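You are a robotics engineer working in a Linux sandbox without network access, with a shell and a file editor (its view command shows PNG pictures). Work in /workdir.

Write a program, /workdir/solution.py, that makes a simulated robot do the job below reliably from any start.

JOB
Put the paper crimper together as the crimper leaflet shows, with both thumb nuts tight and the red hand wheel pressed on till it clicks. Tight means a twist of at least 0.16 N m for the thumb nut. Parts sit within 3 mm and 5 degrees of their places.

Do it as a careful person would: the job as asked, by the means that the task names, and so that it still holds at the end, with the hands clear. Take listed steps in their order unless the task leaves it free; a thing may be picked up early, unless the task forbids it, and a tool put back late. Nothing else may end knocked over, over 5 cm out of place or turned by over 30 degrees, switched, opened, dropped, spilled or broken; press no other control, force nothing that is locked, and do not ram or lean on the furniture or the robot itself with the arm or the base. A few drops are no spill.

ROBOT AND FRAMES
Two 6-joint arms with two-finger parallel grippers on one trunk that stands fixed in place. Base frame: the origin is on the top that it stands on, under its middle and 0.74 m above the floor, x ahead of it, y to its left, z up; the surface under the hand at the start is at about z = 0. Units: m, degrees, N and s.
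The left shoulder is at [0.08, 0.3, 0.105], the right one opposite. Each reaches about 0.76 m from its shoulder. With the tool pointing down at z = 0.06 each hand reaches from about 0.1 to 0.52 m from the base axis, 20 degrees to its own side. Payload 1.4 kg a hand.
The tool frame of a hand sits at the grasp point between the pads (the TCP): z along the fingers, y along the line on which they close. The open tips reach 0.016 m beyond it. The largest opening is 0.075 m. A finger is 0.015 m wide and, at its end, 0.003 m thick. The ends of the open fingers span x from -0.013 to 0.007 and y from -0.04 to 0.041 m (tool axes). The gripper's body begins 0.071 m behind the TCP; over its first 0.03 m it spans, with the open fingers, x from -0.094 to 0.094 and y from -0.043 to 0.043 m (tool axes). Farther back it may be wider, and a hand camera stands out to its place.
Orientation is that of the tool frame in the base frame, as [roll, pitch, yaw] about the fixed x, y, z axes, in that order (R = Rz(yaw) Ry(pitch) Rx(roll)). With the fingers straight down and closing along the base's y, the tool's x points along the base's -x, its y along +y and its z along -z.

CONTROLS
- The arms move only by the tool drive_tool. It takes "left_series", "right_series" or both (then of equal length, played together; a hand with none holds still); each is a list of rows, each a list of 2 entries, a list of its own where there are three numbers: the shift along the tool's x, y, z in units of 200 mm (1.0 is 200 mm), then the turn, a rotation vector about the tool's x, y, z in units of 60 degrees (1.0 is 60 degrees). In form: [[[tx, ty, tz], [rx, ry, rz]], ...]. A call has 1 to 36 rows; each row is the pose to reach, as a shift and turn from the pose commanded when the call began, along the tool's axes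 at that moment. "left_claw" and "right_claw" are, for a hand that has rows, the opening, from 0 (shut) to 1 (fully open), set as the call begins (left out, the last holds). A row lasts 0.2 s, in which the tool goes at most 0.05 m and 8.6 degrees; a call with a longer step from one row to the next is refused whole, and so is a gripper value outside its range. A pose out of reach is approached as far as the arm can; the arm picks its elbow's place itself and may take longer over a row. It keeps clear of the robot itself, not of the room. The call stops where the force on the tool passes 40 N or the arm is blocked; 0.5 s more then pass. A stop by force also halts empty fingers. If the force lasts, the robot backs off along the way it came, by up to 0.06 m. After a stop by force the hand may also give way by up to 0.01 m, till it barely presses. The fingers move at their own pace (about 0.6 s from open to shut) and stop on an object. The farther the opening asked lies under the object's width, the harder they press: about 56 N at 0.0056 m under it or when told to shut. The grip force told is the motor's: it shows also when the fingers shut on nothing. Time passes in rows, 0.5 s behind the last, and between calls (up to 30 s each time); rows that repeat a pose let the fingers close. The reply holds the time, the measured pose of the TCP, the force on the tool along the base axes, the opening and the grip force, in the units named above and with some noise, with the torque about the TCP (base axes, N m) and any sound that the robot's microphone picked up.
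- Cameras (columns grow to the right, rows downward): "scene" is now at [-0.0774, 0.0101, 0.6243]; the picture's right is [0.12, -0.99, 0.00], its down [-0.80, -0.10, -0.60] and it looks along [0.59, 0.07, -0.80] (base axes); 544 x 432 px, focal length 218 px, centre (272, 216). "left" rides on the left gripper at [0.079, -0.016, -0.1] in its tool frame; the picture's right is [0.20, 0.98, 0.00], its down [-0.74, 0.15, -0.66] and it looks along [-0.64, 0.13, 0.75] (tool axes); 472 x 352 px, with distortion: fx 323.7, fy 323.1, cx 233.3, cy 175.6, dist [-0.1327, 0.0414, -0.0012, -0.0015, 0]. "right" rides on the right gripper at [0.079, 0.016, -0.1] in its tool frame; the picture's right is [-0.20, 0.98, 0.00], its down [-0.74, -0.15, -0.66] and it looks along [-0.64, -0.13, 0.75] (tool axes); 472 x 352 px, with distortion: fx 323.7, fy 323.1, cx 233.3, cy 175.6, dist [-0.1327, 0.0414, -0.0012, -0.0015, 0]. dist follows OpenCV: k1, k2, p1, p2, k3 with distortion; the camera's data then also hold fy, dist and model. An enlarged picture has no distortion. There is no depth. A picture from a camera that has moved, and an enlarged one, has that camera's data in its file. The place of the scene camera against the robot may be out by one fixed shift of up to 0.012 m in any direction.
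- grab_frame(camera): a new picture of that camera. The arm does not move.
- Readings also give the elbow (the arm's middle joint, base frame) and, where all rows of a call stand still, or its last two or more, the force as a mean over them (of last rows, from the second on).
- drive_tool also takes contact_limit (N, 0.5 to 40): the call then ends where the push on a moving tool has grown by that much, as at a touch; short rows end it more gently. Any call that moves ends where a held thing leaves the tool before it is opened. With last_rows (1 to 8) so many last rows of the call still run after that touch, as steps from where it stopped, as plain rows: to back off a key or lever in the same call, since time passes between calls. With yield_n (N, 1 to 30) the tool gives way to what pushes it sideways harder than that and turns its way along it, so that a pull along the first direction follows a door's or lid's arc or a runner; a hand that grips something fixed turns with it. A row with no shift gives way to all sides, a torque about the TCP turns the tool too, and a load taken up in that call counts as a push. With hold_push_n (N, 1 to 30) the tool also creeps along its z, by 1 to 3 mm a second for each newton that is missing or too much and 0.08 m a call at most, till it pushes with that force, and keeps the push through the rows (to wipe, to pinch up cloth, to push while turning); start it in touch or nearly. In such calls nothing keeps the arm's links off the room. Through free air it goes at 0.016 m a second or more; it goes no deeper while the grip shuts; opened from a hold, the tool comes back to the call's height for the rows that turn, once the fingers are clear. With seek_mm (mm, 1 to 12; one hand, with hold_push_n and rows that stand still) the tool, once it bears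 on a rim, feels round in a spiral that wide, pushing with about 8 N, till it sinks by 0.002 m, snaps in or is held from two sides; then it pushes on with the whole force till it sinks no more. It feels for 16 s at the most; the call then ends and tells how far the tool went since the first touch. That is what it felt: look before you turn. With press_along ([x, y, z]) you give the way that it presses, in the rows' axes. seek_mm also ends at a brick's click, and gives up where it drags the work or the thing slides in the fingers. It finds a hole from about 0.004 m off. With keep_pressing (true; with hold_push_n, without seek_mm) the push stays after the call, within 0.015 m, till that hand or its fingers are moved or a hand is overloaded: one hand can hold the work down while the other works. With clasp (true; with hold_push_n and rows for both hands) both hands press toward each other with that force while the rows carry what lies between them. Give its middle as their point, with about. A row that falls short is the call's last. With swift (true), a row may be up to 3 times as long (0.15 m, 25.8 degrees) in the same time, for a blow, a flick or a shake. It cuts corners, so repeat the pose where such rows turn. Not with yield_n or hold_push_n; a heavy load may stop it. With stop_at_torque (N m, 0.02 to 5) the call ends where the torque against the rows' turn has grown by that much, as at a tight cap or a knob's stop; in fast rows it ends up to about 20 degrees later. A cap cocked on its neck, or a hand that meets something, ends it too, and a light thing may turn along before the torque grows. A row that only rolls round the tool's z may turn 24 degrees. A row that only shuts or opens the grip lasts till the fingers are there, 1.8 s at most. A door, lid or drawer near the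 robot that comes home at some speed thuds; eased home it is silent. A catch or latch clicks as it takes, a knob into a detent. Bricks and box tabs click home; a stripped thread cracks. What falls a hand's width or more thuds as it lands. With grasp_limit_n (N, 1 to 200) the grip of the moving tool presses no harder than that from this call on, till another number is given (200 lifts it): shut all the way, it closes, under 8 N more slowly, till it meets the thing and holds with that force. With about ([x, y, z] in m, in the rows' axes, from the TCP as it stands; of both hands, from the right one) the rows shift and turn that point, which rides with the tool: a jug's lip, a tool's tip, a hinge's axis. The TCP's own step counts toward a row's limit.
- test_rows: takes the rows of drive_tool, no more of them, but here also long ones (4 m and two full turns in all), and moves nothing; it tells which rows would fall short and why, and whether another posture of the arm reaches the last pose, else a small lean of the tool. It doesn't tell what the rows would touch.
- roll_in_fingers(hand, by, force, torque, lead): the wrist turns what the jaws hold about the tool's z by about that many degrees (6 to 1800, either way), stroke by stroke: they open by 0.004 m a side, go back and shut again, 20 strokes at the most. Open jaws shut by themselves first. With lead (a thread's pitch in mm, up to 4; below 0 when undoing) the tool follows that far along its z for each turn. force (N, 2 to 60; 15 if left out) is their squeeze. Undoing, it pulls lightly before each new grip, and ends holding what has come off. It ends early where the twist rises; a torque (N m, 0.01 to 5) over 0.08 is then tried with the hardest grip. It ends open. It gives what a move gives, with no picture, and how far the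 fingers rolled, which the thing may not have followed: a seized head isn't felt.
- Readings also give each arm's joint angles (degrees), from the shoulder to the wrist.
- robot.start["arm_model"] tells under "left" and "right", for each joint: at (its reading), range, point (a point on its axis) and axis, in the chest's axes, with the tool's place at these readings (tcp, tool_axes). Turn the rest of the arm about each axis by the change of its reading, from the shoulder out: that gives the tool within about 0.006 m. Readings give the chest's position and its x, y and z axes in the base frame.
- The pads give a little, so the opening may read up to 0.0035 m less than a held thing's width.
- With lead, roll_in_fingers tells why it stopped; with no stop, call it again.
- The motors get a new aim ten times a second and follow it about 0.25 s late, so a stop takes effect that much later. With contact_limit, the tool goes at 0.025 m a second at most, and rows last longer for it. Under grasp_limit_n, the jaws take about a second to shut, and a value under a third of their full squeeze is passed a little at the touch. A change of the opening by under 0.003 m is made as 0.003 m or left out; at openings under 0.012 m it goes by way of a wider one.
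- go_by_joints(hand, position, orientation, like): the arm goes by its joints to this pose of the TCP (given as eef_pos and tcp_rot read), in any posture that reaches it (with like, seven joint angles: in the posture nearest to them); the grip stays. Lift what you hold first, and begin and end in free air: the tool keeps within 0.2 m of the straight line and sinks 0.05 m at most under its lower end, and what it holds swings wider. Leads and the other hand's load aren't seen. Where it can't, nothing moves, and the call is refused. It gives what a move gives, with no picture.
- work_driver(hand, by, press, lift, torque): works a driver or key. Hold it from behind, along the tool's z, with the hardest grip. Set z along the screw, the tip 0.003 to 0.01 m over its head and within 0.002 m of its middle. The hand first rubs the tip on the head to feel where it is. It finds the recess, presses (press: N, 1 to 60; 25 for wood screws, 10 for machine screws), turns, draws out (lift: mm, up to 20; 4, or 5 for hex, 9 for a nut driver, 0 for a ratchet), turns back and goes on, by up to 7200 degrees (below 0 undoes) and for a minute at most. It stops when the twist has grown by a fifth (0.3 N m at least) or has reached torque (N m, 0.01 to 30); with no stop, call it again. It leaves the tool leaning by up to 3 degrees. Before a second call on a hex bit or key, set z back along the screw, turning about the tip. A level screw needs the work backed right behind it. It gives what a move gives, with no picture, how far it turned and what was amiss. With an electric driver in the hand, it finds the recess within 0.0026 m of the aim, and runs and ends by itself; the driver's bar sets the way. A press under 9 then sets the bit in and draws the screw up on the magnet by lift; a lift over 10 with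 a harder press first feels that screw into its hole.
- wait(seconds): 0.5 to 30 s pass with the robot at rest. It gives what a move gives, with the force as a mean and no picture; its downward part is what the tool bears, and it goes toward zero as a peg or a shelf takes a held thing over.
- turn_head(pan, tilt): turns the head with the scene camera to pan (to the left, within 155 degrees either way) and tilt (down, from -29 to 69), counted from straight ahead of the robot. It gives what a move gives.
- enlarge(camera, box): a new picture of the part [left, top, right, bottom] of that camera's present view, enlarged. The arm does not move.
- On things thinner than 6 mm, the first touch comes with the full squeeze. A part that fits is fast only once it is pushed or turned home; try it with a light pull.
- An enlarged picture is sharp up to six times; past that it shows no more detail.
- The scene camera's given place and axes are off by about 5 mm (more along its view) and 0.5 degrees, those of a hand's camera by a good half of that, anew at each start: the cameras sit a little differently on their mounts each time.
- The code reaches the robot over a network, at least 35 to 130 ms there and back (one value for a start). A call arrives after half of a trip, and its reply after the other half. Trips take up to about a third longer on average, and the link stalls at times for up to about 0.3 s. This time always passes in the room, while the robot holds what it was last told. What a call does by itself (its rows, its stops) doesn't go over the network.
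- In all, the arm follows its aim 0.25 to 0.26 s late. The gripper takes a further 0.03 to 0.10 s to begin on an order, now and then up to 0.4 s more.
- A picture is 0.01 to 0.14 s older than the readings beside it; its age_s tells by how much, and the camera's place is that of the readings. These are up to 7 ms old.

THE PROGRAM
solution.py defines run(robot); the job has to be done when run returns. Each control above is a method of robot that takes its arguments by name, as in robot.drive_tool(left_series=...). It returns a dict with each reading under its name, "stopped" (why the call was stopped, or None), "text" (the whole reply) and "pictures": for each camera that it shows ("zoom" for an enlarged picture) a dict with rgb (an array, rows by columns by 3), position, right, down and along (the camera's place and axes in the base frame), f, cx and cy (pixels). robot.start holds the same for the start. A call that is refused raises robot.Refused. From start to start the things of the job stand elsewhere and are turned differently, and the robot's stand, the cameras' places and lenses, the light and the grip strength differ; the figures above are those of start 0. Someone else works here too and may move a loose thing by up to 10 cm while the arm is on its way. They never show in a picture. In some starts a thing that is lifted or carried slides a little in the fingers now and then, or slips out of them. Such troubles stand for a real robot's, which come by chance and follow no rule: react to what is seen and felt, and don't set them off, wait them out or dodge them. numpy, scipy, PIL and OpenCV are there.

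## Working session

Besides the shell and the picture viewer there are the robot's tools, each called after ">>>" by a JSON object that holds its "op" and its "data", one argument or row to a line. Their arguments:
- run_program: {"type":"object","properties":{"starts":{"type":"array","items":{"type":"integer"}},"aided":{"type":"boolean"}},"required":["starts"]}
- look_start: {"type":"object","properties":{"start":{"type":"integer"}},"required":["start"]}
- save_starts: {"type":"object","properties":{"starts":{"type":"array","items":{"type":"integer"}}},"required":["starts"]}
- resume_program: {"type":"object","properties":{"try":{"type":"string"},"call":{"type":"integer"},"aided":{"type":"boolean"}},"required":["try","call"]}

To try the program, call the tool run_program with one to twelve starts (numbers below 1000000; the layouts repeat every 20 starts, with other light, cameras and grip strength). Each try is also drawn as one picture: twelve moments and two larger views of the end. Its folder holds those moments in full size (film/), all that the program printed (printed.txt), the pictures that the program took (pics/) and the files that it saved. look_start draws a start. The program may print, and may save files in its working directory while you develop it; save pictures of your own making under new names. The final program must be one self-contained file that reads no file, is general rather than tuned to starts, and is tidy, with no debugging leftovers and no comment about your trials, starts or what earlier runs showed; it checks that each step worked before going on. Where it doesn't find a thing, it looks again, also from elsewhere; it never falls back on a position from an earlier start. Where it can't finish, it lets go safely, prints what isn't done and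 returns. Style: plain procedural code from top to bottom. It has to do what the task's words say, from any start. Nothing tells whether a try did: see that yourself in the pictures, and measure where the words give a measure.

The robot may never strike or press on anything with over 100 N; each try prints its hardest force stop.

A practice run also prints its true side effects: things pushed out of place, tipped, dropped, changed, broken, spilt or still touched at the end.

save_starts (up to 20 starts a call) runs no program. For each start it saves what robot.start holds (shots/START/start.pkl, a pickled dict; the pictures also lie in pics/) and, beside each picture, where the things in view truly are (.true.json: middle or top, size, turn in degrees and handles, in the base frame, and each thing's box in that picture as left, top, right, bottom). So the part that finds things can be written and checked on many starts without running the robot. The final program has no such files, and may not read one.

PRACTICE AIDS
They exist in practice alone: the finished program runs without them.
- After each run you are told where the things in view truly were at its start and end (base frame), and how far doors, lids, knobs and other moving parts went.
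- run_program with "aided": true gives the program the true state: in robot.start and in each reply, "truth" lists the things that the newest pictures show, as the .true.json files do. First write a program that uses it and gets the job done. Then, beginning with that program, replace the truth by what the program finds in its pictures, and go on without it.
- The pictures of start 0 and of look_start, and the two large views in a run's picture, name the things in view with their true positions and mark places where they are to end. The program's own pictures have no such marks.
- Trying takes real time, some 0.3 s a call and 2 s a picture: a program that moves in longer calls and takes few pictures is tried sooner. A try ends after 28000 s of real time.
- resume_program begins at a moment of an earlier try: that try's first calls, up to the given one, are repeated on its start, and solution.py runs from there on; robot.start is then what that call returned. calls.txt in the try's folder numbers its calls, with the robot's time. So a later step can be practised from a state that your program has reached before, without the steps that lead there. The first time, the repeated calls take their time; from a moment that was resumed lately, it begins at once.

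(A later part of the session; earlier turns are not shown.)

```bash
cd /workdir && cat src/0*.py src/10_geom.py src/20_shapes.py src/25_parts.py
```

```text
from types import SimpleNamespace as Record

import cv2
import numpy as np
from scipy.spatial import ConvexHull
from scipy.spatial.transform import Rotation

MM = 0.001
DEG = np.pi / 180
X, Y, Z = np.eye(3)


# ---------------------------------------------------------------- poses, as 4 x 4 matrices

def pose(place=(0, 0, 0), axes=np.eye(3)):
    T = np.eye(4)
    T[:3, :3], T[:3, 3] = axes, place
    return T


def unit(v):
    return np.asarray(v, float) / np.maximum(np.linalg.norm(v, axis=-1, keepdims=True), 1e-12)


def spin(vector):
    return cv2.Rodrigues(np.asarray(vector, float))[0]


def turn(axis, degrees):
    return spin(degrees * DEG * unit(axis))


def rotvec(axes):
    return Rotation.from_matrix(axes).as_rotvec()


def angle(a, b):
    return np.arccos(np.clip(unit(a) @ unit(b), -1, 1)) / DEG


def inverse(T):
    return pose(-T[:3, :3].T @ T[:3, 3], T[:3, :3].T)


def carry(T, points):
    return np.asarray(points) @ T[:3, :3].T + T[:3, 3]


def shifted(T, by):
    return pose(T[:3, 3] + by, T[:3, :3])


def gap(A, B):
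    """Shift and turn, along the outer frame's axes, that lead from pose A to pose B."""
    return np.r_[B[:3, 3] - A[:3, 3], rotvec(B[:3, :3] @ A[:3, :3].T)]


def stepped(T, step):
    return pose(T[:3, 3] + step[:3], spin(step[3:]) @ T[:3, :3])


def own_gap(A, B):
    """The same, along A's own axes."""
    return gap(np.eye(4), inverse(A) @ B)


def own_step(T, step):
    return T @ pose(step[:3], spin(step[3:]))


def frame(T, parent=None):
    """A pose that pictures can correct, possibly riding on another one."""
    return Record(pose=T, parent=parent)


def world(node):
    return node.pose if node.parent is None else world(node.parent) @ node.pose


def rides_on(node, other):
    return node is not None and (node is other or rides_on(node.parent, other))


# ---------------------------------------------------------------- shapes made of convex solids (sizes in mm)

TEAL, GREEN, WARM, PALE, BRASS, RED, DARK = range(7)


def ring(radius, x=0.0, y=0.0, sides=32):
    a = np.arange(sides) * 2 * np.pi / sides
    return np.c_[x + radius * np.cos(a), y + radius * np.sin(a)]


def prism(outline, low, high):
    return np.array([[x, y, z] for z in (low, high) for x, y in outline]) * MM


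def box(x0, x1, y0, y1, low, high):
    return prism([(x0, y0), (x1, y0), (x1, y1), (x0, y1)], low, high)


def axle(radius, y0, y1):
    return prism(ring(radius), y0, y1)[:, [0, 2, 1]]


def hole(radius, x, y, z):
    """Edge points of a hole's rim in a level face at height z, which looks away from z = 0."""
    out = np.c_[ring(1, sides=24), np.zeros(24)]
    normal = np.sign(z) * Z - 0.02 * out
    return np.c_[(np.array([x, y, z]) + radius * out) * MM, np.cross(Z, out), normal, normal, -out]


def edges_of(corners, spacing):
    """Points on a solid's edges: place, direction, the two faces' normals and the way out."""
    hull, rows = ConvexHull(corners), []
    for i, (face, others) in enumerate(zip(hull.simplices, hull.neighbors)):
        for k, j in enumerate(others):
            n1, n2 = hull.equations[i, :3], hull.equations[j, :3]
            if j > i and n1 @ n2 < 0.9999:
                a, b = corners[np.delete(face, k)]
                count = max(1, int(np.linalg.norm(b - a) / spacing))
                places = a + np.outer(np.arange(count) + 0.5, b - a) / count
                rows.append(np.c_[places, np.tile(np.r_[unit(b - a), n1, n2, unit(n1 + n2)], (count, 1))])
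    return np.vstack(rows)


def shape(tint, solids, spacing, holes=(), sheen=0.0):
    """The solids' planes, bounding balls and free edge points; sheen is how readily it mirrors other colours."""
    planes = [np.unique(ConvexHull(s).equations.round(8), axis=0) for s in solids]
    edges = list(holes)
    for i, solid in enumerate(solids):
        e = edges_of(solid, spacing * MM)
        for p in planes[:i] + planes[i + 1:]:
            e = e[(e[:, :3] @ p[:, :3].T + p[:, 3]).max(1) > 1e-5]
        edges.append(e)
    balls = [(s.mean(0), np.linalg.norm(s - s.mean(0), axis=1).max()) for s in solids]
    edges, corners = np.vstack(edges), np.vstack(solids)
    probes = np.vstack([corners, edges[:, :3]])
    probes = probes[np.unique((probes / (3 * MM)).round(), axis=0, return_index=True)[1]]
    return Record(tint=tint, sheen=sheen, planes=planes, balls=balls, edges=edges, corners=corners, probes=probes)


def hidden(points, eye, things):
    """Which of the points the things hide from the eye."""
    out = np.zeros(len(points), bool)
    for form, node in things:
        T = world(node)
        start, rays = carry(inverse(T), eye), (points - eye) @ T[:3, :3]
        ways = unit(rays)
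        for p, (middle, radius) in zip(form.planes, form.balls):
            near = ((middle - start) ** 2).sum() - (ways @ (middle - start)) ** 2 < radius ** 2
            if near.any():
                height, rate = p[:, :3] @ start + p[:, 3] + 1e-4, rays[near] @ p[:, :3].T
                t = -height / np.where(np.abs(rate) < 1e-12, 1e-12, rate)
                enter, leave = np.where(rate < 0, t, 0).max(1), np.where(rate >= 0, t, 1).min(1)
                out[near] |= np.maximum(enter, 0) < np.minimum(leave, 1)
    return out


def depth_outside(points, things):
    """How far each point lies outside the nearest solid; below zero inside."""
    out = np.full(len(points), 1.0)
    for form, node in things:
        local = carry(inverse(world(node)), points)
        for p, (middle, radius) in zip(form.planes, form.balls):
            near = ((local - middle) ** 2).sum(1) < (radius + 0.03) ** 2
            if near.any():
                out[near] = np.minimum(out[near], (local[near] @ p[:, :3].T + p[:, 3]).max(1))
    return out


# ---------------------------------------------------------------- the crimper, about the stand's middle on the table

SIDES = (1, -1)
MAT_TOP, POST_TOP, STUD_TOP = 10, 93, 117.7
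STAND = shape(TEAL, [box(-40, 40, -85, 85, MAT_TOP, 22)]
              + [box(x0, x1, 55 * s - 7, 55 * s + 7, 22, top) for s in SIDES
                 for x0, x1, top in ((-23, -5.5, POST_TOP), (-5.5, 5.5, 40), (5.5, 23, POST_TOP))], 2.5)
STUDS = shape(WARM, [prism(ring(3, 17 * s, 55 * s, 16), POST_TOP, STUD_TOP) for s in SIDES], 2)
MAT = shape(GREEN, [box(-93, 156.5, -285, 285, MAT_TOP - 0.5, MAT_TOP)], 8)
RAILS = shape(WARM, [box(-93, 156.5, 273.8 * s, 285 * s, MAT_TOP, 27) for s in SIDES], 10)
PEGS = shape(WARM, [box(x - 7, x + 7, y - 6, y + 6, MAT_TOP, 26.5) for x in (-50, -22) for y in (-146, -212)], 4)
RISERS = shape(WARM, [box(38, 78, y - 5, y + 5, MAT_TOP, 20) for y in (-146, -226)], 4)
BOARD = shape(WARM, [box(-93, 156.5, -285, 285, 0, MAT_TOP - 0.5)], 100)
TABLE = shape(WARM, [box(-600, 600, -900, 900, -30, 0)], 1000)
LEAFLET = shape(PALE, [np.array([(x, y, z) for x, z in ((170, 0), (310, 265), (370, 0)) for y in (-300, 300)]) * MM], 30)

ROLLER = [axle(13.3, -47, 47), axle(5, 47, 61)]
IDLER = shape(PALE, ROLLER + [axle(5, -61, -47)], 2, sheen=0.4)
DRIVER = shape(PALE, ROLLER + [axle(5, -63, -47), axle(8, -67, -63), axle(3.8, -81, -67)], 2, sheen=0.4)
BLOCK = shape(BRASS, [box(-23, 23, -7, 7, -5, 5), box(-5, 5, -6, 6, -20, -5)], 1.2,
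              [hole(3.5, x, 0, z) for x in (-17, 17) for z in (-5, 5)], sheen=0.2)
PLATE = shape(PALE, [prism(np.vstack([ring(4, 21 * a, 62 * b, 16) for a in SIDES for b in SIDES]), -3, 3)], 2,
              [hole(3.5, 17 * s, 55 * s, z) for s in SIDES for z in (-3, 3)])
NUT = shape(DARK, [prism(ring(12.8, sides=48), -4, 7), prism(ring(6), -7, -4)], 1.5, [hole(3.2, 0, 0, 7)])
WHEEL = shape(RED, [prism(ring(19, sides=48), -10, 10)[:, [0, 2, 1]]], 1.5,
              [hole(4, 0, 0, 10).reshape(-1, 5, 3)[..., [0, 2, 1]].reshape(-1, 15)])


# ---------------------------------------------------------------- the hand, about the TCP

def finger(side):
    """One finger beside its pad's plane, from cross sections: z, x of back and front, inner y, outer y of both."""
    cuts = [(16, -5.8, 5.1, 0, 2.9, 2.9), (3.8, -17, 5.3, 0, 5.1, 0.5), (-9.7, -28.3, 5.1, 0.6, 7.3, 1),
            (-55.4, -69.9, 5.7, 3.6, 25.9, 15)]
    layers = [[(front, inner, z), (front, a, z), (back, inner, z), (back, b, z)] for z, back, front, inner, a, b in cuts]
    return shape(DARK, [np.array(low + high) * [1, side, 1] * MM for low, high in zip(layers, layers[1:])], 1.5)


def knuckle(side):
    wedge = [(x, y * side, z) for x, z in ((6, -55), (-50, -36), (-94, -53), (-94, -80), (6, -80))
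             for y in (2, 27 if z < -50 else 14)]
    return shape(DARK, [np.array(wedge) * MM], 8)


FINGERS = [finger(s) for s in SIDES]
KNUCKLES = [knuckle(s) for s in SIDES]
PALMS = {s: shape(DARK, [box(-94, 6, -45, 45, -101, -69), prism(ring(33, -44, 0, 8), -205, -101),
                         prism([(-15, -3 * s - 8), (-15, -3 * s + 8), (66, -16 * s - 8), (66, -16 * s + 8)], -117, -103)], 10)
         for s in SIDES}
LENS = shape(DARK, [box(-14, 14, -14, 14, -26, 1.5)], 8)
TRUNK = shape(DARK, [prism(ring(50, sides=8), 0, 40), prism(ring(28, sides=8), 40, 600)]
              + [prism(ring(60, 60, 300 * s, 8), 0, 150) for s in SIDES], 30)
LINK = shape(DARK, [prism(ring(50, sides=8), -45, 305)], 100)


# ---------------------------------------------------------------- the parts and the leaflet's steps

def hand_axes(heading, pitch):
    """Fingers down and the camera looking toward the heading; pitch leans the fingers that way."""
    return turn(Z, heading) @ turn(Y, 180 - pitch)


def grips(heading, width, reaches, floor, best_pitch, cost=0.0):
    """Tool poses on a part: the tips reach past its middle, but not below the floor (mm)."""
    out = []
    for pitch in range(-40, 81, 5):
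        axes = hand_axes(heading, pitch)
        for k, reach in enumerate(reaches):
            tip = reach * axes[:, 2]
            tip[2] = max(tip[2], floor + 5.5 * abs(np.sin(pitch * DEG)))
            out.append(Record(pose=pose((tip - 16 * axes[:, 2]) * MM, axes), width=width * MM,
                              cost=cost + k + ((pitch - best_pitch) / 18) ** 2))
    return out


def make_part(name, form, holds, rests=(), twins=(), round_about=np.zeros(3)):
    """Rests are the further ways in which it can lie, twins the turns that leave it the same."""
    node = frame(np.eye(4))
    return Record(name=name, form=form, frame=node, thing=(form, node), grips=holds, round_about=round_about,
                  rests=[np.eye(3), *rests], twins=[pose(axes=R) for R in (np.eye(3), *twins)],
                  radius=np.linalg.norm(form.corners, axis=1).max(), known=False, placed=False)


def make_parts():
    half_turn, steps = [turn(Z, 180)], range(15, 360, 15)
    roller = grips(90, 27, (8, 4), -8, 25) + grips(-90, 27, (8, 4), -8, 25)
    block = grips(0, 14, (5, 2), -4.2, 12) + grips(90, 46, (5, 3), -4.2, 20, cost=2)
    wheel = grips(90, 39, (8, 5), -8, 55) + grips(-90, 39, (8, 5), -8, 30)
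    return ([make_part("driving roller", DRIVER, roller, round_about=Y),
             make_part("idler roller", IDLER, roller, twins=half_turn, round_about=Y),
             make_part("bridge plate", PLATE, grips(90, 50, (6, 1.5), -6, 20), twins=half_turn),
             make_part("hand wheel", WHEEL, wheel, [turn(X, 90), turn(X, -90)], [turn(Y, a) for a in steps], Y)]
            + [make_part("pressure block", BLOCK, block, [turn(Y, 38), turn(X, 90), turn(X, 180)], half_turn) for _ in SIDES]
            + [make_part("thumb nut", NUT, grips(0, 26, (4, 2), -4, 12), [turn(X, 90)], [turn(Z, a) for a in steps], Z)
               for _ in SIDES])


def step_of(label, name, seat, key, entry, shift, tilt, way=-Z):
    """A part goes along the way to its seat. Over the last mm, the entry, it fits closely, first at the key point."""
    return Record(label=label, name=name, seat=np.array(seat) * MM, key=np.array(key) * MM, entry=entry * MM, way=way,
                  tolerance=spread(shift, tilt), part=None, twin=np.eye(4))


def make_steps():
    posts = [("left", 1), ("right", -1)]
    return ([step_of(name, name, (0, 0, z), (0, 0, 0), 105.5 - z, (0.9, 0.45, 2), (0.9, 30, 0.8))
             for name, z in (("driving roller", 45.6), ("idler roller", 72.6))]
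            + [step_of(side + " pressure block", "pressure block", (0, 55 * s, 98.7), (17 * s, 0, -5), STUD_TOP - 93.7,
                       (0.35, 0.35, 2), (2, 1.5, 1.5)) for side, s in posts]
            + [step_of("bridge plate", "bridge plate", (0, 0, 107), (0, 0, -3), STUD_TOP - 104, (0.35, 0.35, 2), (0.8, 1.5, 0.3))]
            + [step_of(side + " thumb nut", "thumb nut", (17 * s, 55 * s, 117), (0, 0, -7), STUD_TOP - 110,
                       (0.35, 0.35, 2), (1.5, 1.5, 30)) for side, s in posts]
            + [step_of("hand wheel", "hand wheel", (0, -78, 45.6), (0, 10, 0), 13, (0.35, 2, 0.35), (1.5, 10, 1.5), Y)])cat: 'src/0*.py': No such file or directory
```

```bash
cd /workdir && cat src/30_see.py src/40_kin.py src/50_arm.py
```

```text
# ---------------------------------------------------------------- pictures and fitting shapes to them

CONTRAST = np.array([[0.58, 0.58, 0.58], [1.4, -1.4, 0], [0.8, 0.8, -1.6]], np.float32)


def ramp(x, low, high):
    return np.clip((x - low) / (high - low), 0, 1)


def camera_pose(picture):
    u, _, v = np.linalg.svd(np.c_[picture["right"], picture["down"], picture["along"]])
    return pose(picture["position"], u @ v)


def make_view(picture, node, mat_colour, robot=()):
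    """A picture made ready for fitting; robot lists the robot's own shapes that may stand in its way."""
    rgb = cv2.GaussianBlur(picture["rgb"].astype(np.float32), (0, 0), 0.8)
    logs = np.log(rgb + 6)
    chroma = np.dstack([logs[..., 0] - logs[..., 1], logs[..., 2] - logs[..., 1], logs.mean(2)])
    view = Record(rgb=rgb, chroma=chroma, frame=node, f=picture["f"], size=np.array(rgb.shape[1::-1]), robot=list(robot),
                  centre=np.array([picture["cx"], picture["cy"]], float))
    sort_colours(view, mat_colour)
    return view


def sort_colours(view, mat_colour):
    """Maps of how much each pixel looks like each material, judged against the cutting mat's colour."""
    red, blue, light = np.moveaxis(view.chroma - np.float32(mat_colour), 2, 0)
    warm, teal = ramp(red, 0.07, 0.14), ramp(-red, 0.1, 0.24)
    brass = warm * ramp(-blue - 0.6 * red, 0.1, 0.24)
    crimson = ramp(red + 0.5 * blue, 0.5, 0.68)
    dark = np.maximum(warm * ramp(-light, 0.15, 0.5), 0.5 * (1 - teal) * ramp(-light, 0.7, 1)) * (1 - brass) * (1 - crimson)
    pale = warm * ramp(blue - 0.3 * red, -0.22, -0.14) * ramp(light, -0.5, -0.2) * (1 - crimson)
    view.tints = [teal, (1 - warm) * (1 - teal), warm, pale, brass, crimson, dark]


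def pixels(view, points):
    """Where points, given in the camera's frame, appear."""
    return view.centre + view.f * points[..., :2] / np.maximum(points[..., 2:], 1e-3)


def project(view, points):
    return pixels(view, carry(inverse(world(view.frame)), points))


def in_view(view, uv, margin=0):
    return ((uv > margin) & (uv < view.size - margin)).all(-1)


def sample(image, uv, smooth=cv2.INTER_LINEAR):
    uv = (uv - 0.5).astype(np.float32)
    return cv2.remap(image, uv[..., 0], uv[..., 1], smooth, borderMode=cv2.BORDER_REPLICATE)


def outline(view, thing, others):
    """The thing's visible edge points: in space, in the picture, their outward normals, and which are on its rim."""
    form, node = thing
    camera = world(view.frame)
    T = inverse(camera) @ world(node)
    p = carry(T, form.edges[:, :3])
    along, n1, n2, out = (form.edges[:, k:k + 3] @ T[:3, :3].T for k in (3, 6, 9, 12))
    front1, front2, bend = (n1 * p).sum(1) < 0, (n2 * p).sum(1) < 0, (n1 * n2).sum(1)
    uv = pixels(view, p)
    keep = np.where((bend < 0.9) | (bend > 0.9999), front1 | front2, front1 != front2)
    keep &= (p[:, 2] > 0.02) & in_view(view, uv, 4) & (np.abs((unit(p) * along).sum(1)) < 0.97)
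    p, along, out, uv, rim = p[keep], along[keep], out[keep], uv[keep], (front1 != front2)[keep]
    across = unit(np.cross(p, along))
    across *= np.where((across * out).sum(1) < 0, -1, 1)[:, None]
    step = across * p[:, 2:] * 3 / view.f
    eye, others = camera[:3, 3], [other for other in others + view.robot if other[0] is not form or other[1] is not node]
    covered = hidden(carry(camera, np.vstack([p - step, p + step]) * 0.985), eye, others).reshape(2, -1).any(0)
    keep = ~covered & ~hidden(carry(camera, p), eye, [thing])
    rim &= ~hidden(carry(camera, 3 * (p + step)), eye, [thing])
    return Record(view=view, thing=thing, points=p[keep], uv=uv[keep], normal=unit(across[keep, :2]), rim=rim[keep])


def picture_motion(line, nodes):
    """How the outline's points move in the picture as each frame steps along and about its own axes."""
    view, p = line.view, line.points
    to_camera = inverse(world(view.frame))
    rates = np.zeros((len(p), 3, 6 * len(nodes)))
    for k, node in enumerate(nodes):
        sign = rides_on(line.thing[1], node) - rides_on(view.frame, node)
        T = to_camera @ world(node)
        for i in range(3):
            rates[:, :, 6 * k + i] = sign * T[:3, i]
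            rates[:, :, 6 * k + 3 + i] = sign * np.cross(T[:3, i], p - T[:3, 3])
    depth = p[:, 2, None, None]
    return view.f * (rates[:, :2] - p[:, :2, None] / depth * rates[:, 2:]) / depth


def edge_peaks(line, reach):
    """Along each normal, the places of colour steps and how well each suits the thing."""
    s = np.arange(-reach - 3, reach + 3.01, 0.5)
    across = line.uv[:, None] + s[None, :, None] * line.normal[:, None]
    sideways = 1.3 * line.normal[:, None, ::-1] * [1, -1]
    colour = sum(sample(line.view.rgb, across + k * sideways, cv2.INTER_CUBIC) for k in (-1, 0, 1)) / 3
    tint = np.maximum(sample(line.view.tints[line.thing[0].tint], across), line.thing[0].sheen)
    step = np.linalg.norm((colour[:, 6:-4] - colour[:, 4:-6]) @ CONTRAST.T, axis=2)
    a, b, c = step[:, :-2], step[:, 1:-1], step[:, 2:]
    places = s[6:-6] + 0.5 * np.clip(0.5 * (a - c) / np.minimum(a - 2 * b + c, -1e-6), -1, 1)
    strength = np.minimum(b / (colour[:, 6:-6].mean(2) + 25) / 0.12, 1)
    inside, outside = np.maximum(tint[:, :-12], tint[:, 2:-10]), np.minimum(tint[:, 12:], tint[:, 10:-2])
    worth = ((b >= a) & (b > c)) * strength * inside * (1 - 0.6 * outside * line.rim[:, None])
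    best = np.argsort(-worth * (1 - 0.3 * np.abs(places) / reach), axis=1)[:, :4]
    return np.take_along_axis(places, best, 1), np.take_along_axis(worth, best, 1)


def spread(shift, tilt):
    """Standard deviations of a frame along (mm) and about (degrees) its own axes."""
    return np.r_[np.broadcast_to(shift, 3) * MM, np.broadcast_to(tilt, 3) * DEG]


def sliding(shift, yaw):
    """The spread of a thing that stays flat on the table."""
    return spread((shift, shift, 0.01), (0.01, 0.01, yaw))


def rough_fit(views, things, others, free):
    """Random search for the poses of the free frames at which the outlines lie on their materials' borders."""
    nodes, scale = [node for node, _ in free], np.concatenate([sd for _, sd in free])
    random = np.random.default_rng(0)
    mean, cover = np.zeros(len(scale)), np.eye(len(scale))
    lines = [outline(view, thing, others) for view in views for thing in things]
    probes = []
    for line in lines:
        k = np.flatnonzero(line.rim)
        k = k[::len(k) // 150 + 1]
        if len(k):
            probes.append((line, k, picture_motion(line, nodes)[k] * scale))
    for count in (4000, 1500, 1000, 700, 500, 500) if probes else ():
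        tries = random.multivariate_normal(mean, cover, count)
        score = -0.3 * (tries ** 2).sum(1)
        for line, k, rates in probes:
            uv = line.uv[k] + np.einsum("nij,tj->tni", rates, tries)
            width = np.clip(0.4 * uv.std(0).mean(), 2.5, 0.004 * line.view.f / line.points[:, 2].mean() + 2)
            tint = cv2.GaussianBlur(line.view.tints[line.thing[0].tint], (0, 0), width / 2)
            contrast = sample(tint, uv - width * line.normal[k]) - sample(tint, uv + width * line.normal[k])
            score += (contrast * in_view(line.view, uv)).sum(1)
        order = np.argsort(-score)[:60]
        weights = 0.93 ** np.arange(60)
        mean, cover = weights @ tries[order] / weights.sum(), 1.3 * np.cov(tries[order].T, aweights=weights) + 0.1 * cover
    for node, step in zip(nodes, (mean * scale).reshape(-1, 6)):
        node.pose = own_step(node.pose, step)


def fit(views, things, others, free, rough=False, rounds=(9, 5, 3), coarse=None):
    """Corrects the free frames, given as (frame, spread), till the things' edges lie on those in the views.

    The first round uses the coarse views alone, if any are named. Returns the covariance that is left.
    """
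    nodes, stiffness = [node for node, _ in free], 1 / np.concatenate([sd for _, sd in free]) ** 2
    before, normal = [node.pose for node in nodes], np.diag(stiffness)
    if rough:
        rough_fit(views, things, others, free)
    for reach in rounds:
        used = coarse if coarse and reach == rounds[0] else views
        lines = [outline(view, thing, others) for view in used for thing in things]
        lines = [line for line in lines if len(line.uv)]
        if not lines:
            break
        places, worth = (np.vstack(x) for x in zip(*(edge_peaks(line, reach) for line in lines)))
        rates = np.vstack([np.einsum("ni,nij->nj", line.normal, picture_motion(line, nodes)) for line in lines])
        noise = np.concatenate([0.8 + 0.4 * MM * line.view.f / line.points[:, 2] for line in lines])
        moved = np.concatenate([own_gap(T, node.pose) for T, node in zip(before, nodes)])
        step = np.zeros(len(moved))
        for width in np.geomspace(reach / 2, max(reach / 6, 0.8), 7):
            likely = worth * np.exp(-0.5 * ((places - (rates @ step)[:, None]) / width) ** 2)
            total = likely.sum(1) + 1e-9
            weight = total / (total + 0.3) / noise ** 2
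            target = (likely * places).sum(1) / total
            normal = rates.T @ (rates * weight[:, None]) + np.diag(stiffness)
            step = np.linalg.solve(normal, rates.T @ (weight * target) - stiffness * moved)
        for node, part in zip(nodes, step.reshape(-1, 6)):
            node.pose = own_step(node.pose, part)
    return np.linalg.inv(normal)


def support(views, things, others):
    """The share of the things' edges that the views bear out, and the number of edge points in sight."""
    found = []
    for line in (outline(view, thing, others) for view in views for thing in things):
        if len(line.uv):
            slack = 1.2 + 0.5 * MM * line.view.f / line.points[:, 2:]
            places, worth = edge_peaks(line, 5)
            found += list(np.minimum((worth * (np.abs(places) < slack)).max(1) / 0.35, 1))
    return (np.mean(found) if found else 0.0), len(found)


# ---------------------------------------------------------------- the arms' kinematics (angles in radians)

JOINTS = [0, 1, 3, 4, 5, 6]


def chain_of(start, name):
    model, chest = start["arm_model"][name], pose(start["chest position"], np.transpose(start["chest axes"]))
    at, limits, points, axes = (np.array(model[key], float)[JOINTS] for key in ("at", "range", "point", "axis"))
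    u, _, v = np.linalg.svd(np.transpose(model["tool_axes"]))
    points, axes = carry(chest, points), unit(axes @ chest[:3, :3].T)
    wrist = points[5] + axes[5] * (axes[5] @ (points[4] - points[5]))
    return Record(at=at * DEG, limits=limits * DEG, points=points, axes=axes, wrist=wrist, tool=chest @ pose(model["tcp"], u @ v))


def forward(chain, q):
    """The tool's pose and the joints' axes and points at these joint angles."""
    T, axes, points = np.eye(4), [], []
    for axis, point, by in zip(chain.axes, chain.points, q - chain.at):
        axes.append(T[:3, :3] @ axis)
        points.append(carry(T, point))
        R = spin(axis * by)
        T = T @ pose(point - R @ point, R)
    return T @ chain.tool, np.array(axes), np.array(points)


def tool_rates(chain, q):
    """Shift and turn of the tool for a unit turn of each joint."""
    T, axes, points = forward(chain, q)
    return np.vstack([np.cross(axes, T[:3, 3] - points).T, axes.T])


def swing(axis, a, b):
    return np.arctan2(np.linalg.det([axis, a, b]), a @ b - (a @ axis) * (b @ axis))


def joints_for(chain, T):
    """Joint angles that bring the tool to this pose, elbow up, or None where it is too far."""
    (a1, level, _, _, a5, a6), (p1, p2, p3, p4, _, _) = chain.axes, chain.points
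    move = T @ inverse(chain.tool)
    q1 = swing(a1, chain.wrist - p1, carry(move, chain.wrist) - p1)
    back = spin(-q1 * a1)
    move = pose(p1 - back @ p1, back) @ move
    R = move[:3, :3]
    pitch = swing(level, np.cross(level, a6), np.cross(level, R @ a6))
    q5 = swing(a5, a6, spin(-pitch * level) @ R @ a6)
    q6 = swing(a6, a5, spin(-q5 * a5) @ spin(-pitch * level) @ R @ a5)
    reach = carry(move, chain.wrist) - spin(pitch * level) @ (chain.wrist - p4) - p2
    upper, fore = p3 - p2, p4 - p3
    bend = (reach @ reach - upper @ upper - fore @ fore) / (2 * np.linalg.norm(upper) * np.linalg.norm(fore))
    if abs(bend) > 1:
        return None
    q3 = np.arccos(bend) - swing(level, upper, fore)
    q2 = swing(level, upper + spin(q3 * level) @ fore, reach)
    middle = chain.limits.mean(1)
    return (chain.at + [q1, q2, q3, pitch - q2 - q3, q5, q6] - middle + np.pi) % (2 * np.pi) - np.pi + middle


def leeway(chain, q):
    """Degrees to the nearest joint limit."""
    return -90 if q is None else min((q - chain.limits[:, 0]).min(), (chain.limits[:, 1] - q).min()) / DEG


# ---------------------------------------------------------------- where a hand truly is

FULL_OPENING = 75 * MM
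PLAY = np.array([0.16, 0, 0, 0, 0.11, 0.08]) * DEG
FRICTION = np.array([0.62, 1.15, 0.9, 0.9, 0.85, 0.77]) * DEG
JERK = np.array([0.15, 0.25, 0.2, 0.15, 0.15, 0.15]) * DEG
WANDER = np.array([0.12, 0.1, 0.1, 0.15, 0.12, 0.15]) * DEG


def read_pose(reading, name):
    return pose(reading[name + "_eef_pos"], Rotation.from_euler("xyz", reading[name + "_tcp_rot"], degrees=True).as_matrix())


def make_arm(start, name):
    """The errors are those of the joints' zeros, of the arm's foot, of the tool and of the joints' passing give."""
    chain, T = chain_of(start, name), read_pose(start, name)
    tool, q = frame(T), joints_for(chain, T)
    doubt = np.r_[np.array([0.5, 0.5, 0.6, 4, 1.5, 2]) * DEG, spread(15, 0.7), spread(2, 0.4), WANDER]
    arm = Record(name=name, side=1 if name == "left" else -1, chain=chain, tool=tool, q=q, command=T, play=np.zeros(6),
                 lead=np.array([-FRICTION, FRICTION]), errors=np.zeros(24), doubt=np.diag(doubt ** 2), opening=FULL_OPENING,
                 camera=frame(inverse(T) @ camera_pose(start["pictures"][name]), tool), held=None, touching=False,
                 jaws=[frame(pose(s * FULL_OPENING / 2 * Y), tool) for s in SIDES])
    arm.things = list(zip(FINGERS + KNUCKLES, arm.jaws * 2)) + [(PALMS[arm.side], tool), (LENS, arm.camera)]
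    return arm


def hand_at(arm, T, opening):
    jaws = [frame(T @ pose(s * opening / 2 * Y)) for s in SIDES]
    return list(zip(FINGERS + KNUCKLES, jaws * 2)) + [(PALMS[arm.side], frame(T)), (LENS, frame(T @ arm.camera.pose))]


def links(arm):
    """Rough shapes of the upper arm and the forearm."""
    _, axes, points = forward(arm.chain, arm.q)
    ways = [unit(points[j + 1] - points[j]) for j in (1, 2)]
    return [(LINK, frame(pose(points[j], np.c_[axes[j], np.cross(way, axes[j]), way]))) for j, way in zip((1, 2), ways)]


def foot_error(arm):
    return own_step(pose(arm.chain.points[0]), arm.errors[6:12]) @ pose(-arm.chain.points[0])


def joint_error(arm):
    return arm.errors[:6] + arm.errors[18:] + arm.play


def true_pose(arm, q):
    return own_step(foot_error(arm) @ forward(arm.chain, q + joint_error(arm))[0], arm.errors[12:18])


def readings_for(arm, T):
    """The joint readings at which the tool truly has this pose."""
    q = joints_for(arm.chain, inverse(foot_error(arm)) @ T @ inverse(own_step(np.eye(4), arm.errors[12:18])))
    return None if q is None else q - joint_error(arm)


def learn_pose(arm, cover):
    """Kalman step on the arm's errors from the tool's pose as pictures have just corrected it, with its covariance."""
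    seen, before = arm.tool.pose, arm.errors
    axes = np.kron(np.eye(2), seen[:3, :3])
    arm.doubt[18:, 18:] += arm.touching * np.diag(4 * WANDER) ** 2
    noise = 3 * axes @ cover[:6, :6] @ axes.T + np.diag(spread(0.08, 0.04) ** 2)
    for _ in range(3):
        T = true_pose(arm, arm.q)
        joints, foot = tool_rates(arm.chain, arm.q + joint_error(arm)), np.eye(6)
        foot[:3, 3:] = np.cross(np.eye(3), T[:3, 3] - arm.chain.points[0]).T
        rates = np.hstack([joints, foot, np.kron(np.eye(2), T[:3, :3]), joints])
        gain = arm.doubt @ rates.T @ np.linalg.inv(rates @ arm.doubt @ rates.T + noise)
        arm.errors = before + gain @ (gap(T, seen) + rates @ (arm.errors - before))
    arm.doubt = arm.doubt - gain @ rates @ arm.doubt


def take_reading(arm, reading):
    q = joints_for(arm.chain, read_pose(reading, arm.name))
    kept = np.r_[np.ones(18), np.exp(-np.abs(q - arm.q) / (2 * DEG))]
    arm.errors = arm.errors * kept
    arm.doubt = arm.doubt * np.outer(kept, kept) + np.diag(np.r_[np.full(18, 1e-9), WANDER ** 2 * (1.1 - kept[18:] ** 2)])
    arm.play = np.clip(arm.play - (q - arm.q), -PLAY, PLAY)
    arm.q, arm.opening, arm.reading = q, reading[arm.name + "_grip_width"], read_pose(reading, arm.name)
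    arm.tool.pose = true_pose(arm, q)
    for s, jaw in zip(SIDES, arm.jaws):
        jaw.pose = pose(s * arm.opening / 2 * Y)


# ---------------------------------------------------------------- moving against the joints' friction

def call(cell, control, **arguments):
    reply = getattr(cell.robot, control)(**arguments)
    if "left_eef_pos" in reply:
        for arm in cell.arms:
            take_reading(arm, reply)
    return reply


def drive(cell, arm, aims, **options):
    """Sends the commanded poses as rows and keeps track of the command; returns the last reply."""
    for first in range(0, len(aims), 36):
        steps = [own_gap(arm.command, T) for T in aims[first:first + 36]]
        rows = [[list(step[:3] / 0.2), list(step[3:] / DEG / 60)] for step in steps]
        reply = call(cell, "drive_tool", **{arm.name + "_series": rows}, **options)
        arm.command = arm.reading if reply["stopped"] else aims[first:first + 36][-1]
        if reply["stopped"]:
            break
    return reply


def follow(cell, arm, path, **options):
    """Leads the joints through these readings, each ahead by its friction, and ends with their springs slack."""
    start, q, lead, aims = arm.q, arm.q, arm.lead.mean(0), []
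    way = np.zeros(6)
    for target in path:
        way = np.where(np.abs(target - q) > 0.02 * DEG, np.sign(target - q), way)
        q, lead = target, arm.lead.mean(0) + way * (arm.lead[1] - arm.lead[0]) / 2
        aims.append(q + lead)
    aims += [q + lead] * 3 + [q + arm.lead.mean(0)]
    poses = [arm.command]
    for aim in aims:
        step = gap(poses[-1], forward(arm.chain, aim)[0])
        count = int(max(np.linalg.norm(step[:3]) / 0.045, np.linalg.norm(step[3:]) / (8 * DEG))) + 1
        poses += [stepped(poses[-1], step * (k + 1) / count) for k in range(count)]
    reply = drive(cell, arm, poses[1:], **options)
    if not (arm.touching or reply["stopped"]):
        short = np.clip(q - arm.q, -0.6 * DEG, 0.6 * DEG) * (way != 0)
        arm.lead += short * np.where(np.outer([-1, 1], way) > 0, 0.6, 0.25)
        arm.lead = np.clip(arm.lead, np.array([-FRICTION, FRICTION]) - DEG, np.array([-FRICTION, FRICTION]) + DEG)
    return reply


def between(arm, q0, q1, pace):
    """Readings from q0 to q1 that start and end softly, at about pace metres a row."""
    length = max(np.abs(q1 - q0).max() * 0.22, np.linalg.norm(gap(true_pose(arm, q0), true_pose(arm, q1))[:3]))
    count = int(1.4 * length / pace) + 1
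    return [q0 + (q1 - q0) * (0.5 - 0.5 * np.cos(np.pi * (k + 1) / count)) for k in range(count)]


def slide(cell, arm, T, pace=0.008, **options):
    """Moves the tool in a straight line."""
    start = true_pose(arm, arm.q)
    step = gap(start, T)
    count = int(max(np.linalg.norm(step[:3]), 0.15 * np.linalg.norm(step[3:])) / pace) + 1
    path = [readings_for(arm, stepped(start, step * (k + 1) / count)) for k in range(count)]
    return follow(cell, arm, [within_limits(arm, q) for q in path if q is not None] or [arm.q], **options)


def within_limits(arm, q):
    return np.clip(q, arm.chain.limits[:, 0] + 2 * DEG, arm.chain.limits[:, 1] - 2 * DEG)


def key_rates(arm, key):
    """How a frame that rides on the tool moves, along its own axes, for a unit turn of each joint."""
    T, rates = true_pose(arm, arm.q), tool_rates(arm.chain, arm.q + joint_error(arm))
    rates[:3] += np.cross(rates[3:].T, T[:3, :3] @ key[:3, 3]).T
    return np.kron(np.eye(2), (T @ key)[:3, :3].T) @ rates


def nudge(cell, arm, key, miss, tolerance):
    """Takes out a small miss with as few joints as will do, since each joint that moves jerks a little."""
    rates, miss, choices = key_rates(arm, key) / tolerance[:, None], miss / tolerance, []
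    for bits in range(1, 64):
        used = (bits >> np.arange(6)) % 2 == 1
        A = rates * used
        by = np.linalg.solve(A.T @ A + np.eye(6) / (4 * DEG) ** 2, A.T @ miss)
        choices.append((((miss - A @ by) ** 2).sum() + 0.5 * ((A * JERK) ** 2).sum(), bits, by))
    follow(cell, arm, [within_limits(arm, arm.q + min(choices)[2])])


def settle(cell, arm, key, goal, tolerance, tries=6):
    """Nudges till, going by the joints' readings, the key frame is at the goal."""
    for _ in range(tries):
        miss = own_gap(true_pose(arm, arm.q) @ key, goal)
        if (np.abs(miss) < tolerance).all():
            break
        nudge(cell, arm, key, miss, tolerance)


def claw(arm, opening):
    return {arm.name + "_claw": float(np.clip(opening / FULL_OPENING, 0, 1))}


def set_opening(cell, arm, opening):
    drive(cell, arm, [arm.command] * 3, **claw(arm, opening))
```

```bash
cd /workdir && cat src/55_look.py src/60_find.py src/65_plan.py
```

```text
# ---------------------------------------------------------------- looking

def mat_colour_in(view, guess):
    """The cutting mat's colour: the cluster of pixels next to the guess, or the guess if too little mat shows."""
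    colours, found = view.chroma[::3, ::3].reshape(-1, 3), np.array(guess)
    for _ in range(4):
        near = (np.abs(colours - found) < [0.07, 0.12, 0.6]).all(1)
        if near.mean() < 0.04:
            return np.array(guess)
        found = np.median(colours[near], axis=0)
    return found if (np.abs(found - guess) < [0.1, 0.13, 1]).all() else np.array(guess)


def photo(cell, arm=None, points=None):
    """A view from a hand's camera, or else the scene camera, enlarged so far as still to show the points."""
    name, node = (arm.name, arm.camera) if arm else ("scene", cell.eye)
    lens = cell.lenses[name]
    middle, half = lens.size / 2, lens.size / 2
    if points is not None:
        uv = pixels(lens, carry(inverse(world(node)), points))
        half = lens.size / 2 * np.clip(((uv.max(0) - uv.min(0)) / lens.size).max(), 1 / 6, 1)
        middle = np.clip((uv.max(0) + uv.min(0)) / 2, half, lens.size - half)
    corners = [int(round(v)) for v in np.r_[middle - half, middle + half]]
    picture = call(cell, "enlarge", camera=name, box=corners)["pictures"]["zoom"]
    robot = [thing for other in cell.arms for thing in (other.things[:-1] if other is arm else other.things + links(other))]
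    view = make_view(picture, node, cell.mat_colour, robot)
    lens.mat_colour = mat_colour_in(view, lens.mat_colour)
    sort_colours(view, lens.mat_colour)
    return view


def around(point, radius):
    return np.asarray(point) + radius * np.vstack([np.eye(3), -np.eye(3)])


def find_board(cell, picture):
    """Finds the board in the scene camera's picture and corrects that camera's pose by it."""
    view = make_view(picture, cell.eye, (0, 0, 0))
    grid = np.stack(np.meshgrid(np.arange(0.05, 0.65, 0.004), np.arange(-0.6, 0.6, 0.004), MAT_TOP * MM, indexing="ij"), -1)[:, :, 0]
    colours = sample(view.chroma, project(view, grid))
    greenish = colours[(colours[..., 0] < 0.02) & (colours[..., 0] > -0.3) & (colours[..., 2] > 3.8)]
    cell.mat_colour = np.median(greenish, axis=0)
    sort_colours(view, cell.mat_colour)
    green, best = 1 - 2 * sample(view.tints[WARM], project(view, grid)), (-np.inf,)
    for yaw in range(-24, 25, 3):
        local = np.stack(np.meshgrid(*[np.arange(-80, 81) * 4 * MM] * 2, 0, indexing="ij"), -1)[:, :, 0] @ turn(Z, yaw)
        outside = np.maximum(np.abs(local[..., 0] - 32 * MM) - 125 * MM, np.abs(local[..., 1]) - 274 * MM)
        score = cv2.filter2D(green, -1, np.float32(np.where(outside < 0, 1, 0) - 2 * ((outside > 0) & (outside < 0.02))))
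        best = max(best, (score.max(), yaw, tuple(grid.reshape(-1, 3)[score.argmax()] * [1, 1, 0])))
    cell.board.pose = pose(best[2], turn(Z, best[1]))
    for lens in cell.lenses.values():
        lens.mat_colour = cell.mat_colour
    views = [photo(cell, None, carry(cell.board.pose, form.edges[:, :3] * 1.25)) for form in (MAT, STAND)]
    fit(views, cell.fixture[:2], cell.fixture, [(cell.board, sliding(8, 3))], rough=True)
    for size in (1, 0.3):
        fit(views, cell.fixture, cell.fixture, [(cell.eye, size * spread(8, 0.6))])
    cell.stand.pose, cell.stand.parent = cell.board.pose, None
    return support(views, cell.fixture[:1], cell.fixture)[0] > 0.5


def surroundings(cell):
    return cell.fixture + [part.thing for part in cell.parts if part.known]


def learn_mount(cell, arm):
    """Corrects the hand camera's place on its mount by the open fingers."""
    views = [photo(cell, arm), photo(cell, arm, box(-25, 8, -48, 48, -12, 18) @ arm.tool.pose[:3, :3].T + arm.tool.pose[:3, 3])]
    for view in views:
        view.tints[DARK] = ramp(np.percentile(view.chroma[..., 2], 75) - view.chroma[..., 2], 0.2, 0.5)
    fit(views, arm.things[:2], [], [(arm.camera, spread(3, 0.3))], rough=True)
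    return min(support(views, [thing], [])[0] for thing in arm.things[:2]) > 0.5


def locate_hand(cell, arm):
    """Finds the hand's true pose from the stand and the board, however far off the arm's readings are."""
    views, others = [photo(cell, arm)], surroundings(cell)
    fit(views, cell.fixture[:2], others, [(arm.tool, spread(10, 2.8))], rough=True)
    cover = fit(views, cell.fixture, others, [(arm.tool, spread(2.5, 0.7))])
    share, count = support(views, cell.fixture[:1], others)
    if share > 0.6 and count > 60:
        learn_pose(arm, cover)
    arm.tool.pose = true_pose(arm, arm.q)
    return share > 0.6 and count > 60


def make_cell(robot):
    start, board = robot.start, frame(np.eye(4))
    stand = frame(np.eye(4), board)
    lenses = {name: Record(f=p["f"], centre=np.array([p["cx"], p["cy"]]), size=np.array(p["rgb"].shape[1::-1]))
              for name, p in start["pictures"].items()}
    return Record(robot=robot, board=board, stand=stand, eye=frame(camera_pose(start["pictures"]["scene"])), lenses=lenses,
                  parts=make_parts(), arms=[make_arm(start, name) for name in ("left", "right")],
                  fixture=[(STAND, stand), (MAT, board), (STUDS, stand), (RAILS, board), (PEGS, board)],
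                  room=[(RISERS, board), (BOARD, board), (TABLE, board), (LEAFLET, board), (TRUNK, frame(np.eye(4)))])


# ---------------------------------------------------------------- finding the loose parts

def plane_grid(xs, ys, z):
    return np.stack(np.meshgrid(xs, ys, z, indexing="ij"), -1)[:, :, 0]


WORK_AREA = plane_grid(np.arange(-200, 168, 2.5), np.arange(-380, 381, 2.5), 20) * MM


def resting(cell, part, axes, place):
    """The part with these axes, lying at this place on the mat or the table."""
    x, y, _ = carry(inverse(cell.board.pose), place) / MM
    floor = MAT_TOP * MM if -93 < x < 157 and abs(y) < 285 else 0
    return pose((place[0], place[1], floor - (part.form.corners @ axes[2]).min()), axes)


def likely_places(cell, view, part, others):
    """Places where the view shows a patch of the part's material that no known thing accounts for."""
    grid, eye = carry(cell.board.pose, WORK_AREA), world(view.frame)[:3, 3]
    uv = project(view, grid)
    beyond = eye + (grid - eye) * (eye[2] - 11 * MM) / (eye[2] - 20 * MM)
    tint = sample(view.tints[part.form.tint], uv) * in_view(view, uv)
    covered = np.zeros(tint.shape, np.uint8)
    covered[tint > 0.05] = hidden(beyond[tint > 0.05], eye, others + view.robot)
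    tint *= 1 - cv2.dilate(covered, np.ones((3, 3)))
    width = 0.25 * np.sort(np.ptp(part.form.corners, axis=0))[1] / (2.5 * MM)
    patch = cv2.GaussianBlur(tint, (0, 0), width) - 0.7 * cv2.GaussianBlur(tint, (0, 0), 3 * width)
    places = []
    while patch.max() > 0.12 and len(places) < 12:
        places.append(grid.reshape(-1, 3)[patch.argmax()])
        patch[np.linalg.norm(grid - places[-1], axis=2) < max(0.02, 0.5 * part.radius)] = 0
    return places


def likely_poses(cell, view, part, place, rest):
    """Poses of that rest near the place, with how well the outline of each fits the part's material; best first."""
    eye, found = world(view.frame)[:3, 3], []
    width = max(1.8 * MM * view.f / np.linalg.norm(place - eye), 1.5)
    tint = cv2.GaussianBlur(view.tints[part.form.tint], (0, 0), width / 2)
    reach = max(0.012, 0.45 * part.radius)
    shifts = plane_grid(*[np.arange(-reach, reach, 2 * MM)] * 2, 0).reshape(-1, 3)
    for yaw in np.arange(0, 1 if abs(rest[2] @ part.round_about) > 0.9 else 360, min(12, 0.4 / part.radius)):
        T = resting(cell, part, turn(Z, yaw) @ rest, place)
        T[:3, 3] = eye + (place - eye) * (T[2, 3] - eye[2]) / (place[2] - eye[2])
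        line = outline(view, (part.form, frame(T)), [])
        k = np.flatnonzero(line.rim)
        k = k[::len(k) // 90 + 1]
        if len(k) > 10:
            uv = line.uv[k] + (project(view, T[:3, 3] + shifts) - project(view, T[:3, 3]))[:, None]
            score = (sample(tint, uv - width * line.normal[k]) - sample(tint, uv + width * line.normal[k])).mean(1)
            found.append((score.max(), shifted(T, shifts[score.argmax()])))
    return sorted(found, key=lambda item: -item[0])


def looseness(part, shift, tilt):
    """A part's spread; a turn about its own axis doesn't show, so it is left out."""
    return spread(shift, tilt * (1.0001 - part.round_about))


def set_down(cell, part, eye):
    """Shifts the part a little along the line of sight, so that it just bears on what is under it."""
    way, things = unit(part.frame.pose[:3, 3] - eye), obstacles(cell, part)
    points, shifts = carry(part.frame.pose, part.form.probes), np.arange(-8, 8.1, 0.5) * MM
    costs = [(by / 4) ** 2 + depth_outside(points + by * way, things).min() ** 2 for by in shifts]
    part.frame.pose = shifted(part.frame.pose, shifts[np.argmin(costs)] * way)


def best_pose(cell, view, part, place, others):
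    """Fits the most likely distinct poses of each rest and leaves the part at the best one; returns its support."""
    best = (0, part.frame.pose)
    for k, rest in enumerate(part.rests):
        tried = []
        for _, T in likely_poses(cell, view, part, place, rest):
            if len(tried) < 3 and not any(np.abs(gap(T @ S, old)[3:]).max() < 20 * DEG for old in tried for S in part.twins):
                tried.append(T)
                part.frame.pose = T
                fit([view], [part.thing], others, [(part.frame, looseness(part, 4, 7))], rounds=(12, 8, 5, 3))
                share, count = support([view], [part.thing], others)
                best = max(best, (share * min(count / 30, 1) - 0.03 * (k > 0), part.frame.pose), key=lambda item: item[0])
    part.frame.pose = best[1]
    return best[0]


def search(cell, part, view, arm=None):
    """Looks for the part in a wide view, then in enlarged ones; sets whether it is known."""
    part.known = False
    others = surroundings(cell)
    places = [max((item for rest in part.rests for item in likely_poses(cell, view, part, place, rest)),
                  key=lambda item: item[0], default=(0, None)) for place in likely_places(cell, view, part, others)]
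    for score, T in sorted(places, key=lambda item: -item[0])[:3]:
        if score > 0.15 and not part.known:
            close = photo(cell, arm, around(T[:3, 3], 1.4 * part.radius + 0.01))
            if best_pose(cell, close, part, T[:3, 3], others) > 0.65:
                set_down(cell, part, world(close.frame)[:3, 3])
                part.known = True


def survey(cell):
    """Brings the loose parts' poses up to date with the scene camera."""
    wide = photo(cell, None, carry(cell.board.pose, WORK_AREA.reshape(-1, 3)))
    close = photo(cell, None, carry(cell.stand.pose, STAND.corners * 1.2))
    fit([wide, close], cell.fixture, surroundings(cell), [(cell.board, sliding(1, 0.3)), (cell.stand, sliding(2, 1.5))])
    loose = [part for part in cell.parts if not part.placed]
    for part in loose:
        if part.known:
            share, count = support([wide], [part.thing], surroundings(cell))
            part.known = share > 0.6 or count < 15
    for part in loose:
        if not part.known:
            search(cell, part, wide)


# ---------------------------------------------------------------- planning grips and ways

HOVER = 0.04


def obstacles(cell, without=None):
    return cell.room + [thing for thing in surroundings(cell) if without is None or thing is not without.thing]


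def distance(movers, things):
    """The least gap between two sets of things."""
    points = [np.vstack([carry(world(node), form.probes) for form, node in group]) for group in (movers, things)]
    return min(depth_outside(points[0], things).min(), depth_outside(points[1], movers).min())


def hand_clearance(arm, T, opening, things):
    """The gap round the fingers, or round the bulky rest of the hand less a margin for its rough shape."""
    hand = hand_at(arm, T, opening)
    return min(distance(hand[:2], things), distance(hand[2:], things) - 4 * MM)


def reach_cost(arm, poses):
    slack = 90
    for T in poses:
        slack = min(slack, leeway(arm.chain, readings_for(arm, T)))
        if slack < 3:
            return np.inf
    return (max(0, 15 - slack) / 6) ** 2 + (poses[0][2, 1] / 0.25) ** 2 + 4 * np.linalg.norm(poses[0][:3, 3] - arm.chain.points[0])


def ways_to_hold(arm, part, grip, route):
    """The part's twins, cheapest first, with which the arm reaches each pose of the route."""
    level = [S for S in part.twins if abs((route[0] @ S @ grip.pose)[2, 1]) < 0.7 and (route[0] @ S @ grip.pose)[2, 2] < -0.1]
    ways = [(reach_cost(arm, [T @ S @ grip.pose for T in route]), S) for S in level]
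    return sorted([way for way in ways if way[0] < np.inf], key=lambda way: way[0])


def first_clear(arm, grip, route, ways, things):
    """The first of the ways, with the widest opening, on which the hand touches nothing."""
    for cost, S in ways:
        for extra, spare in enumerate((0.016, 0.011, 0.007)):
            if all(hand_clearance(arm, T @ S @ grip.pose, grip.width + spare, things) > 1.2 * MM for T in route):
                return Record(cost=cost + extra, twin=S, opening=grip.width + spare)
    return None


def lift_route(T):
    return [shifted(T, share * HOVER * Z) for share in (0, 0.35, 1)]


def plan(cell, part, start, route):
    """The best arm and grip to take the part from the start pose and lead it along the route, or None."""
    things, options, best = obstacles(cell, part), [], None
    for arm in cell.arms:
        for grip in part.grips:
            puts = ways_to_hold(arm, part, grip, route)
            takes = ways_to_hold(arm, part, grip, lift_route(start)) if puts else []
            if takes:
                options.append((grip.cost + takes[0][0] + puts[0][0], arm, grip, takes, puts))
    for least, arm, grip, takes, puts in sorted(options, key=lambda option: option[0]):
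        if best and least >= best.cost:
            break
        take = first_clear(arm, grip, lift_route(start), takes, things)
        put = take and first_clear(arm, grip, route, puts, things)
        if put and (not best or grip.cost + take.cost + put.cost < best.cost):
            best = Record(cost=grip.cost + take.cost + put.cost, arm=arm, grip=grip, take=take, put=put)
    return best


def way_clearance(cell, arm, path):
    """The gap round the hand and what it holds at each of the readings."""
    things = obstacles(cell, arm.held) + [thing for other in cell.arms if other is not arm for thing in other.things]
    for q in path:
        T = true_pose(arm, q)
        load = [(arm.held.form, frame(T @ arm.held.frame.pose))] if arm.held else []
        yield distance(hand_at(arm, T, arm.opening) + load, things)


def travel(cell, arm, goal, **options):
    """Takes the tool to the goal by the lowest way that keeps clear: up, across and down."""
    start, end = true_pose(arm, arm.q), readings_for(arm, goal)
    if end is None:
        return False
    ends = [arm.q, within_limits(arm, end)]
    needed, best = [min(gap_, 0.015) - 2 * MM for gap_ in way_clearance(cell, arm, ends)], (-np.inf, None)
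    for height in (0, 0.08, 0.11, 0.14, 0.17, 0.2, 0.24):
        legs = [[readings_for(arm, shifted(T, rise * Z)) for rise in np.arange(height - T[2, 3], 0, -0.015)[::-1]]
                for T in (start, goal)]
        up, down = ([q] + [within_limits(arm, p) for p in leg if p is not None] for q, leg in zip(ends, legs))
        across = between(arm, up[-1], down[-1], 0.015)
        path = up[1:] + across + down[-2::-1]
        places = np.array([true_pose(arm, q)[:3, 3] for q in path])
        limit = np.minimum(0.015, np.min([n + 0.15 * np.linalg.norm(places - T[:3, 3], axis=1)
                                          for n, T in zip(needed, (start, goal))], axis=0))
        worst = min(room - least for room, least in zip(way_clearance(cell, arm, path), limit))
        best = max(best, (worst, up[1:] + between(arm, up[-1], down[-1], 0.032) + down[-2::-1]), key=lambda item: item[0])
        if worst >= 0:
            break
    return best[0] > -0.008 and not follow(cell, arm, best[1], **options)["stopped"]


def park(cell, arm):
    goal = pose((0.28, 0.42 * arm.side, 0.15), hand_axes(25 * arm.side, 15))
    if np.linalg.norm(gap(arm.tool.pose, goal)[:3]) > 0.03:
        travel(cell, arm, goal, **claw(arm, FULL_OPENING))
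```

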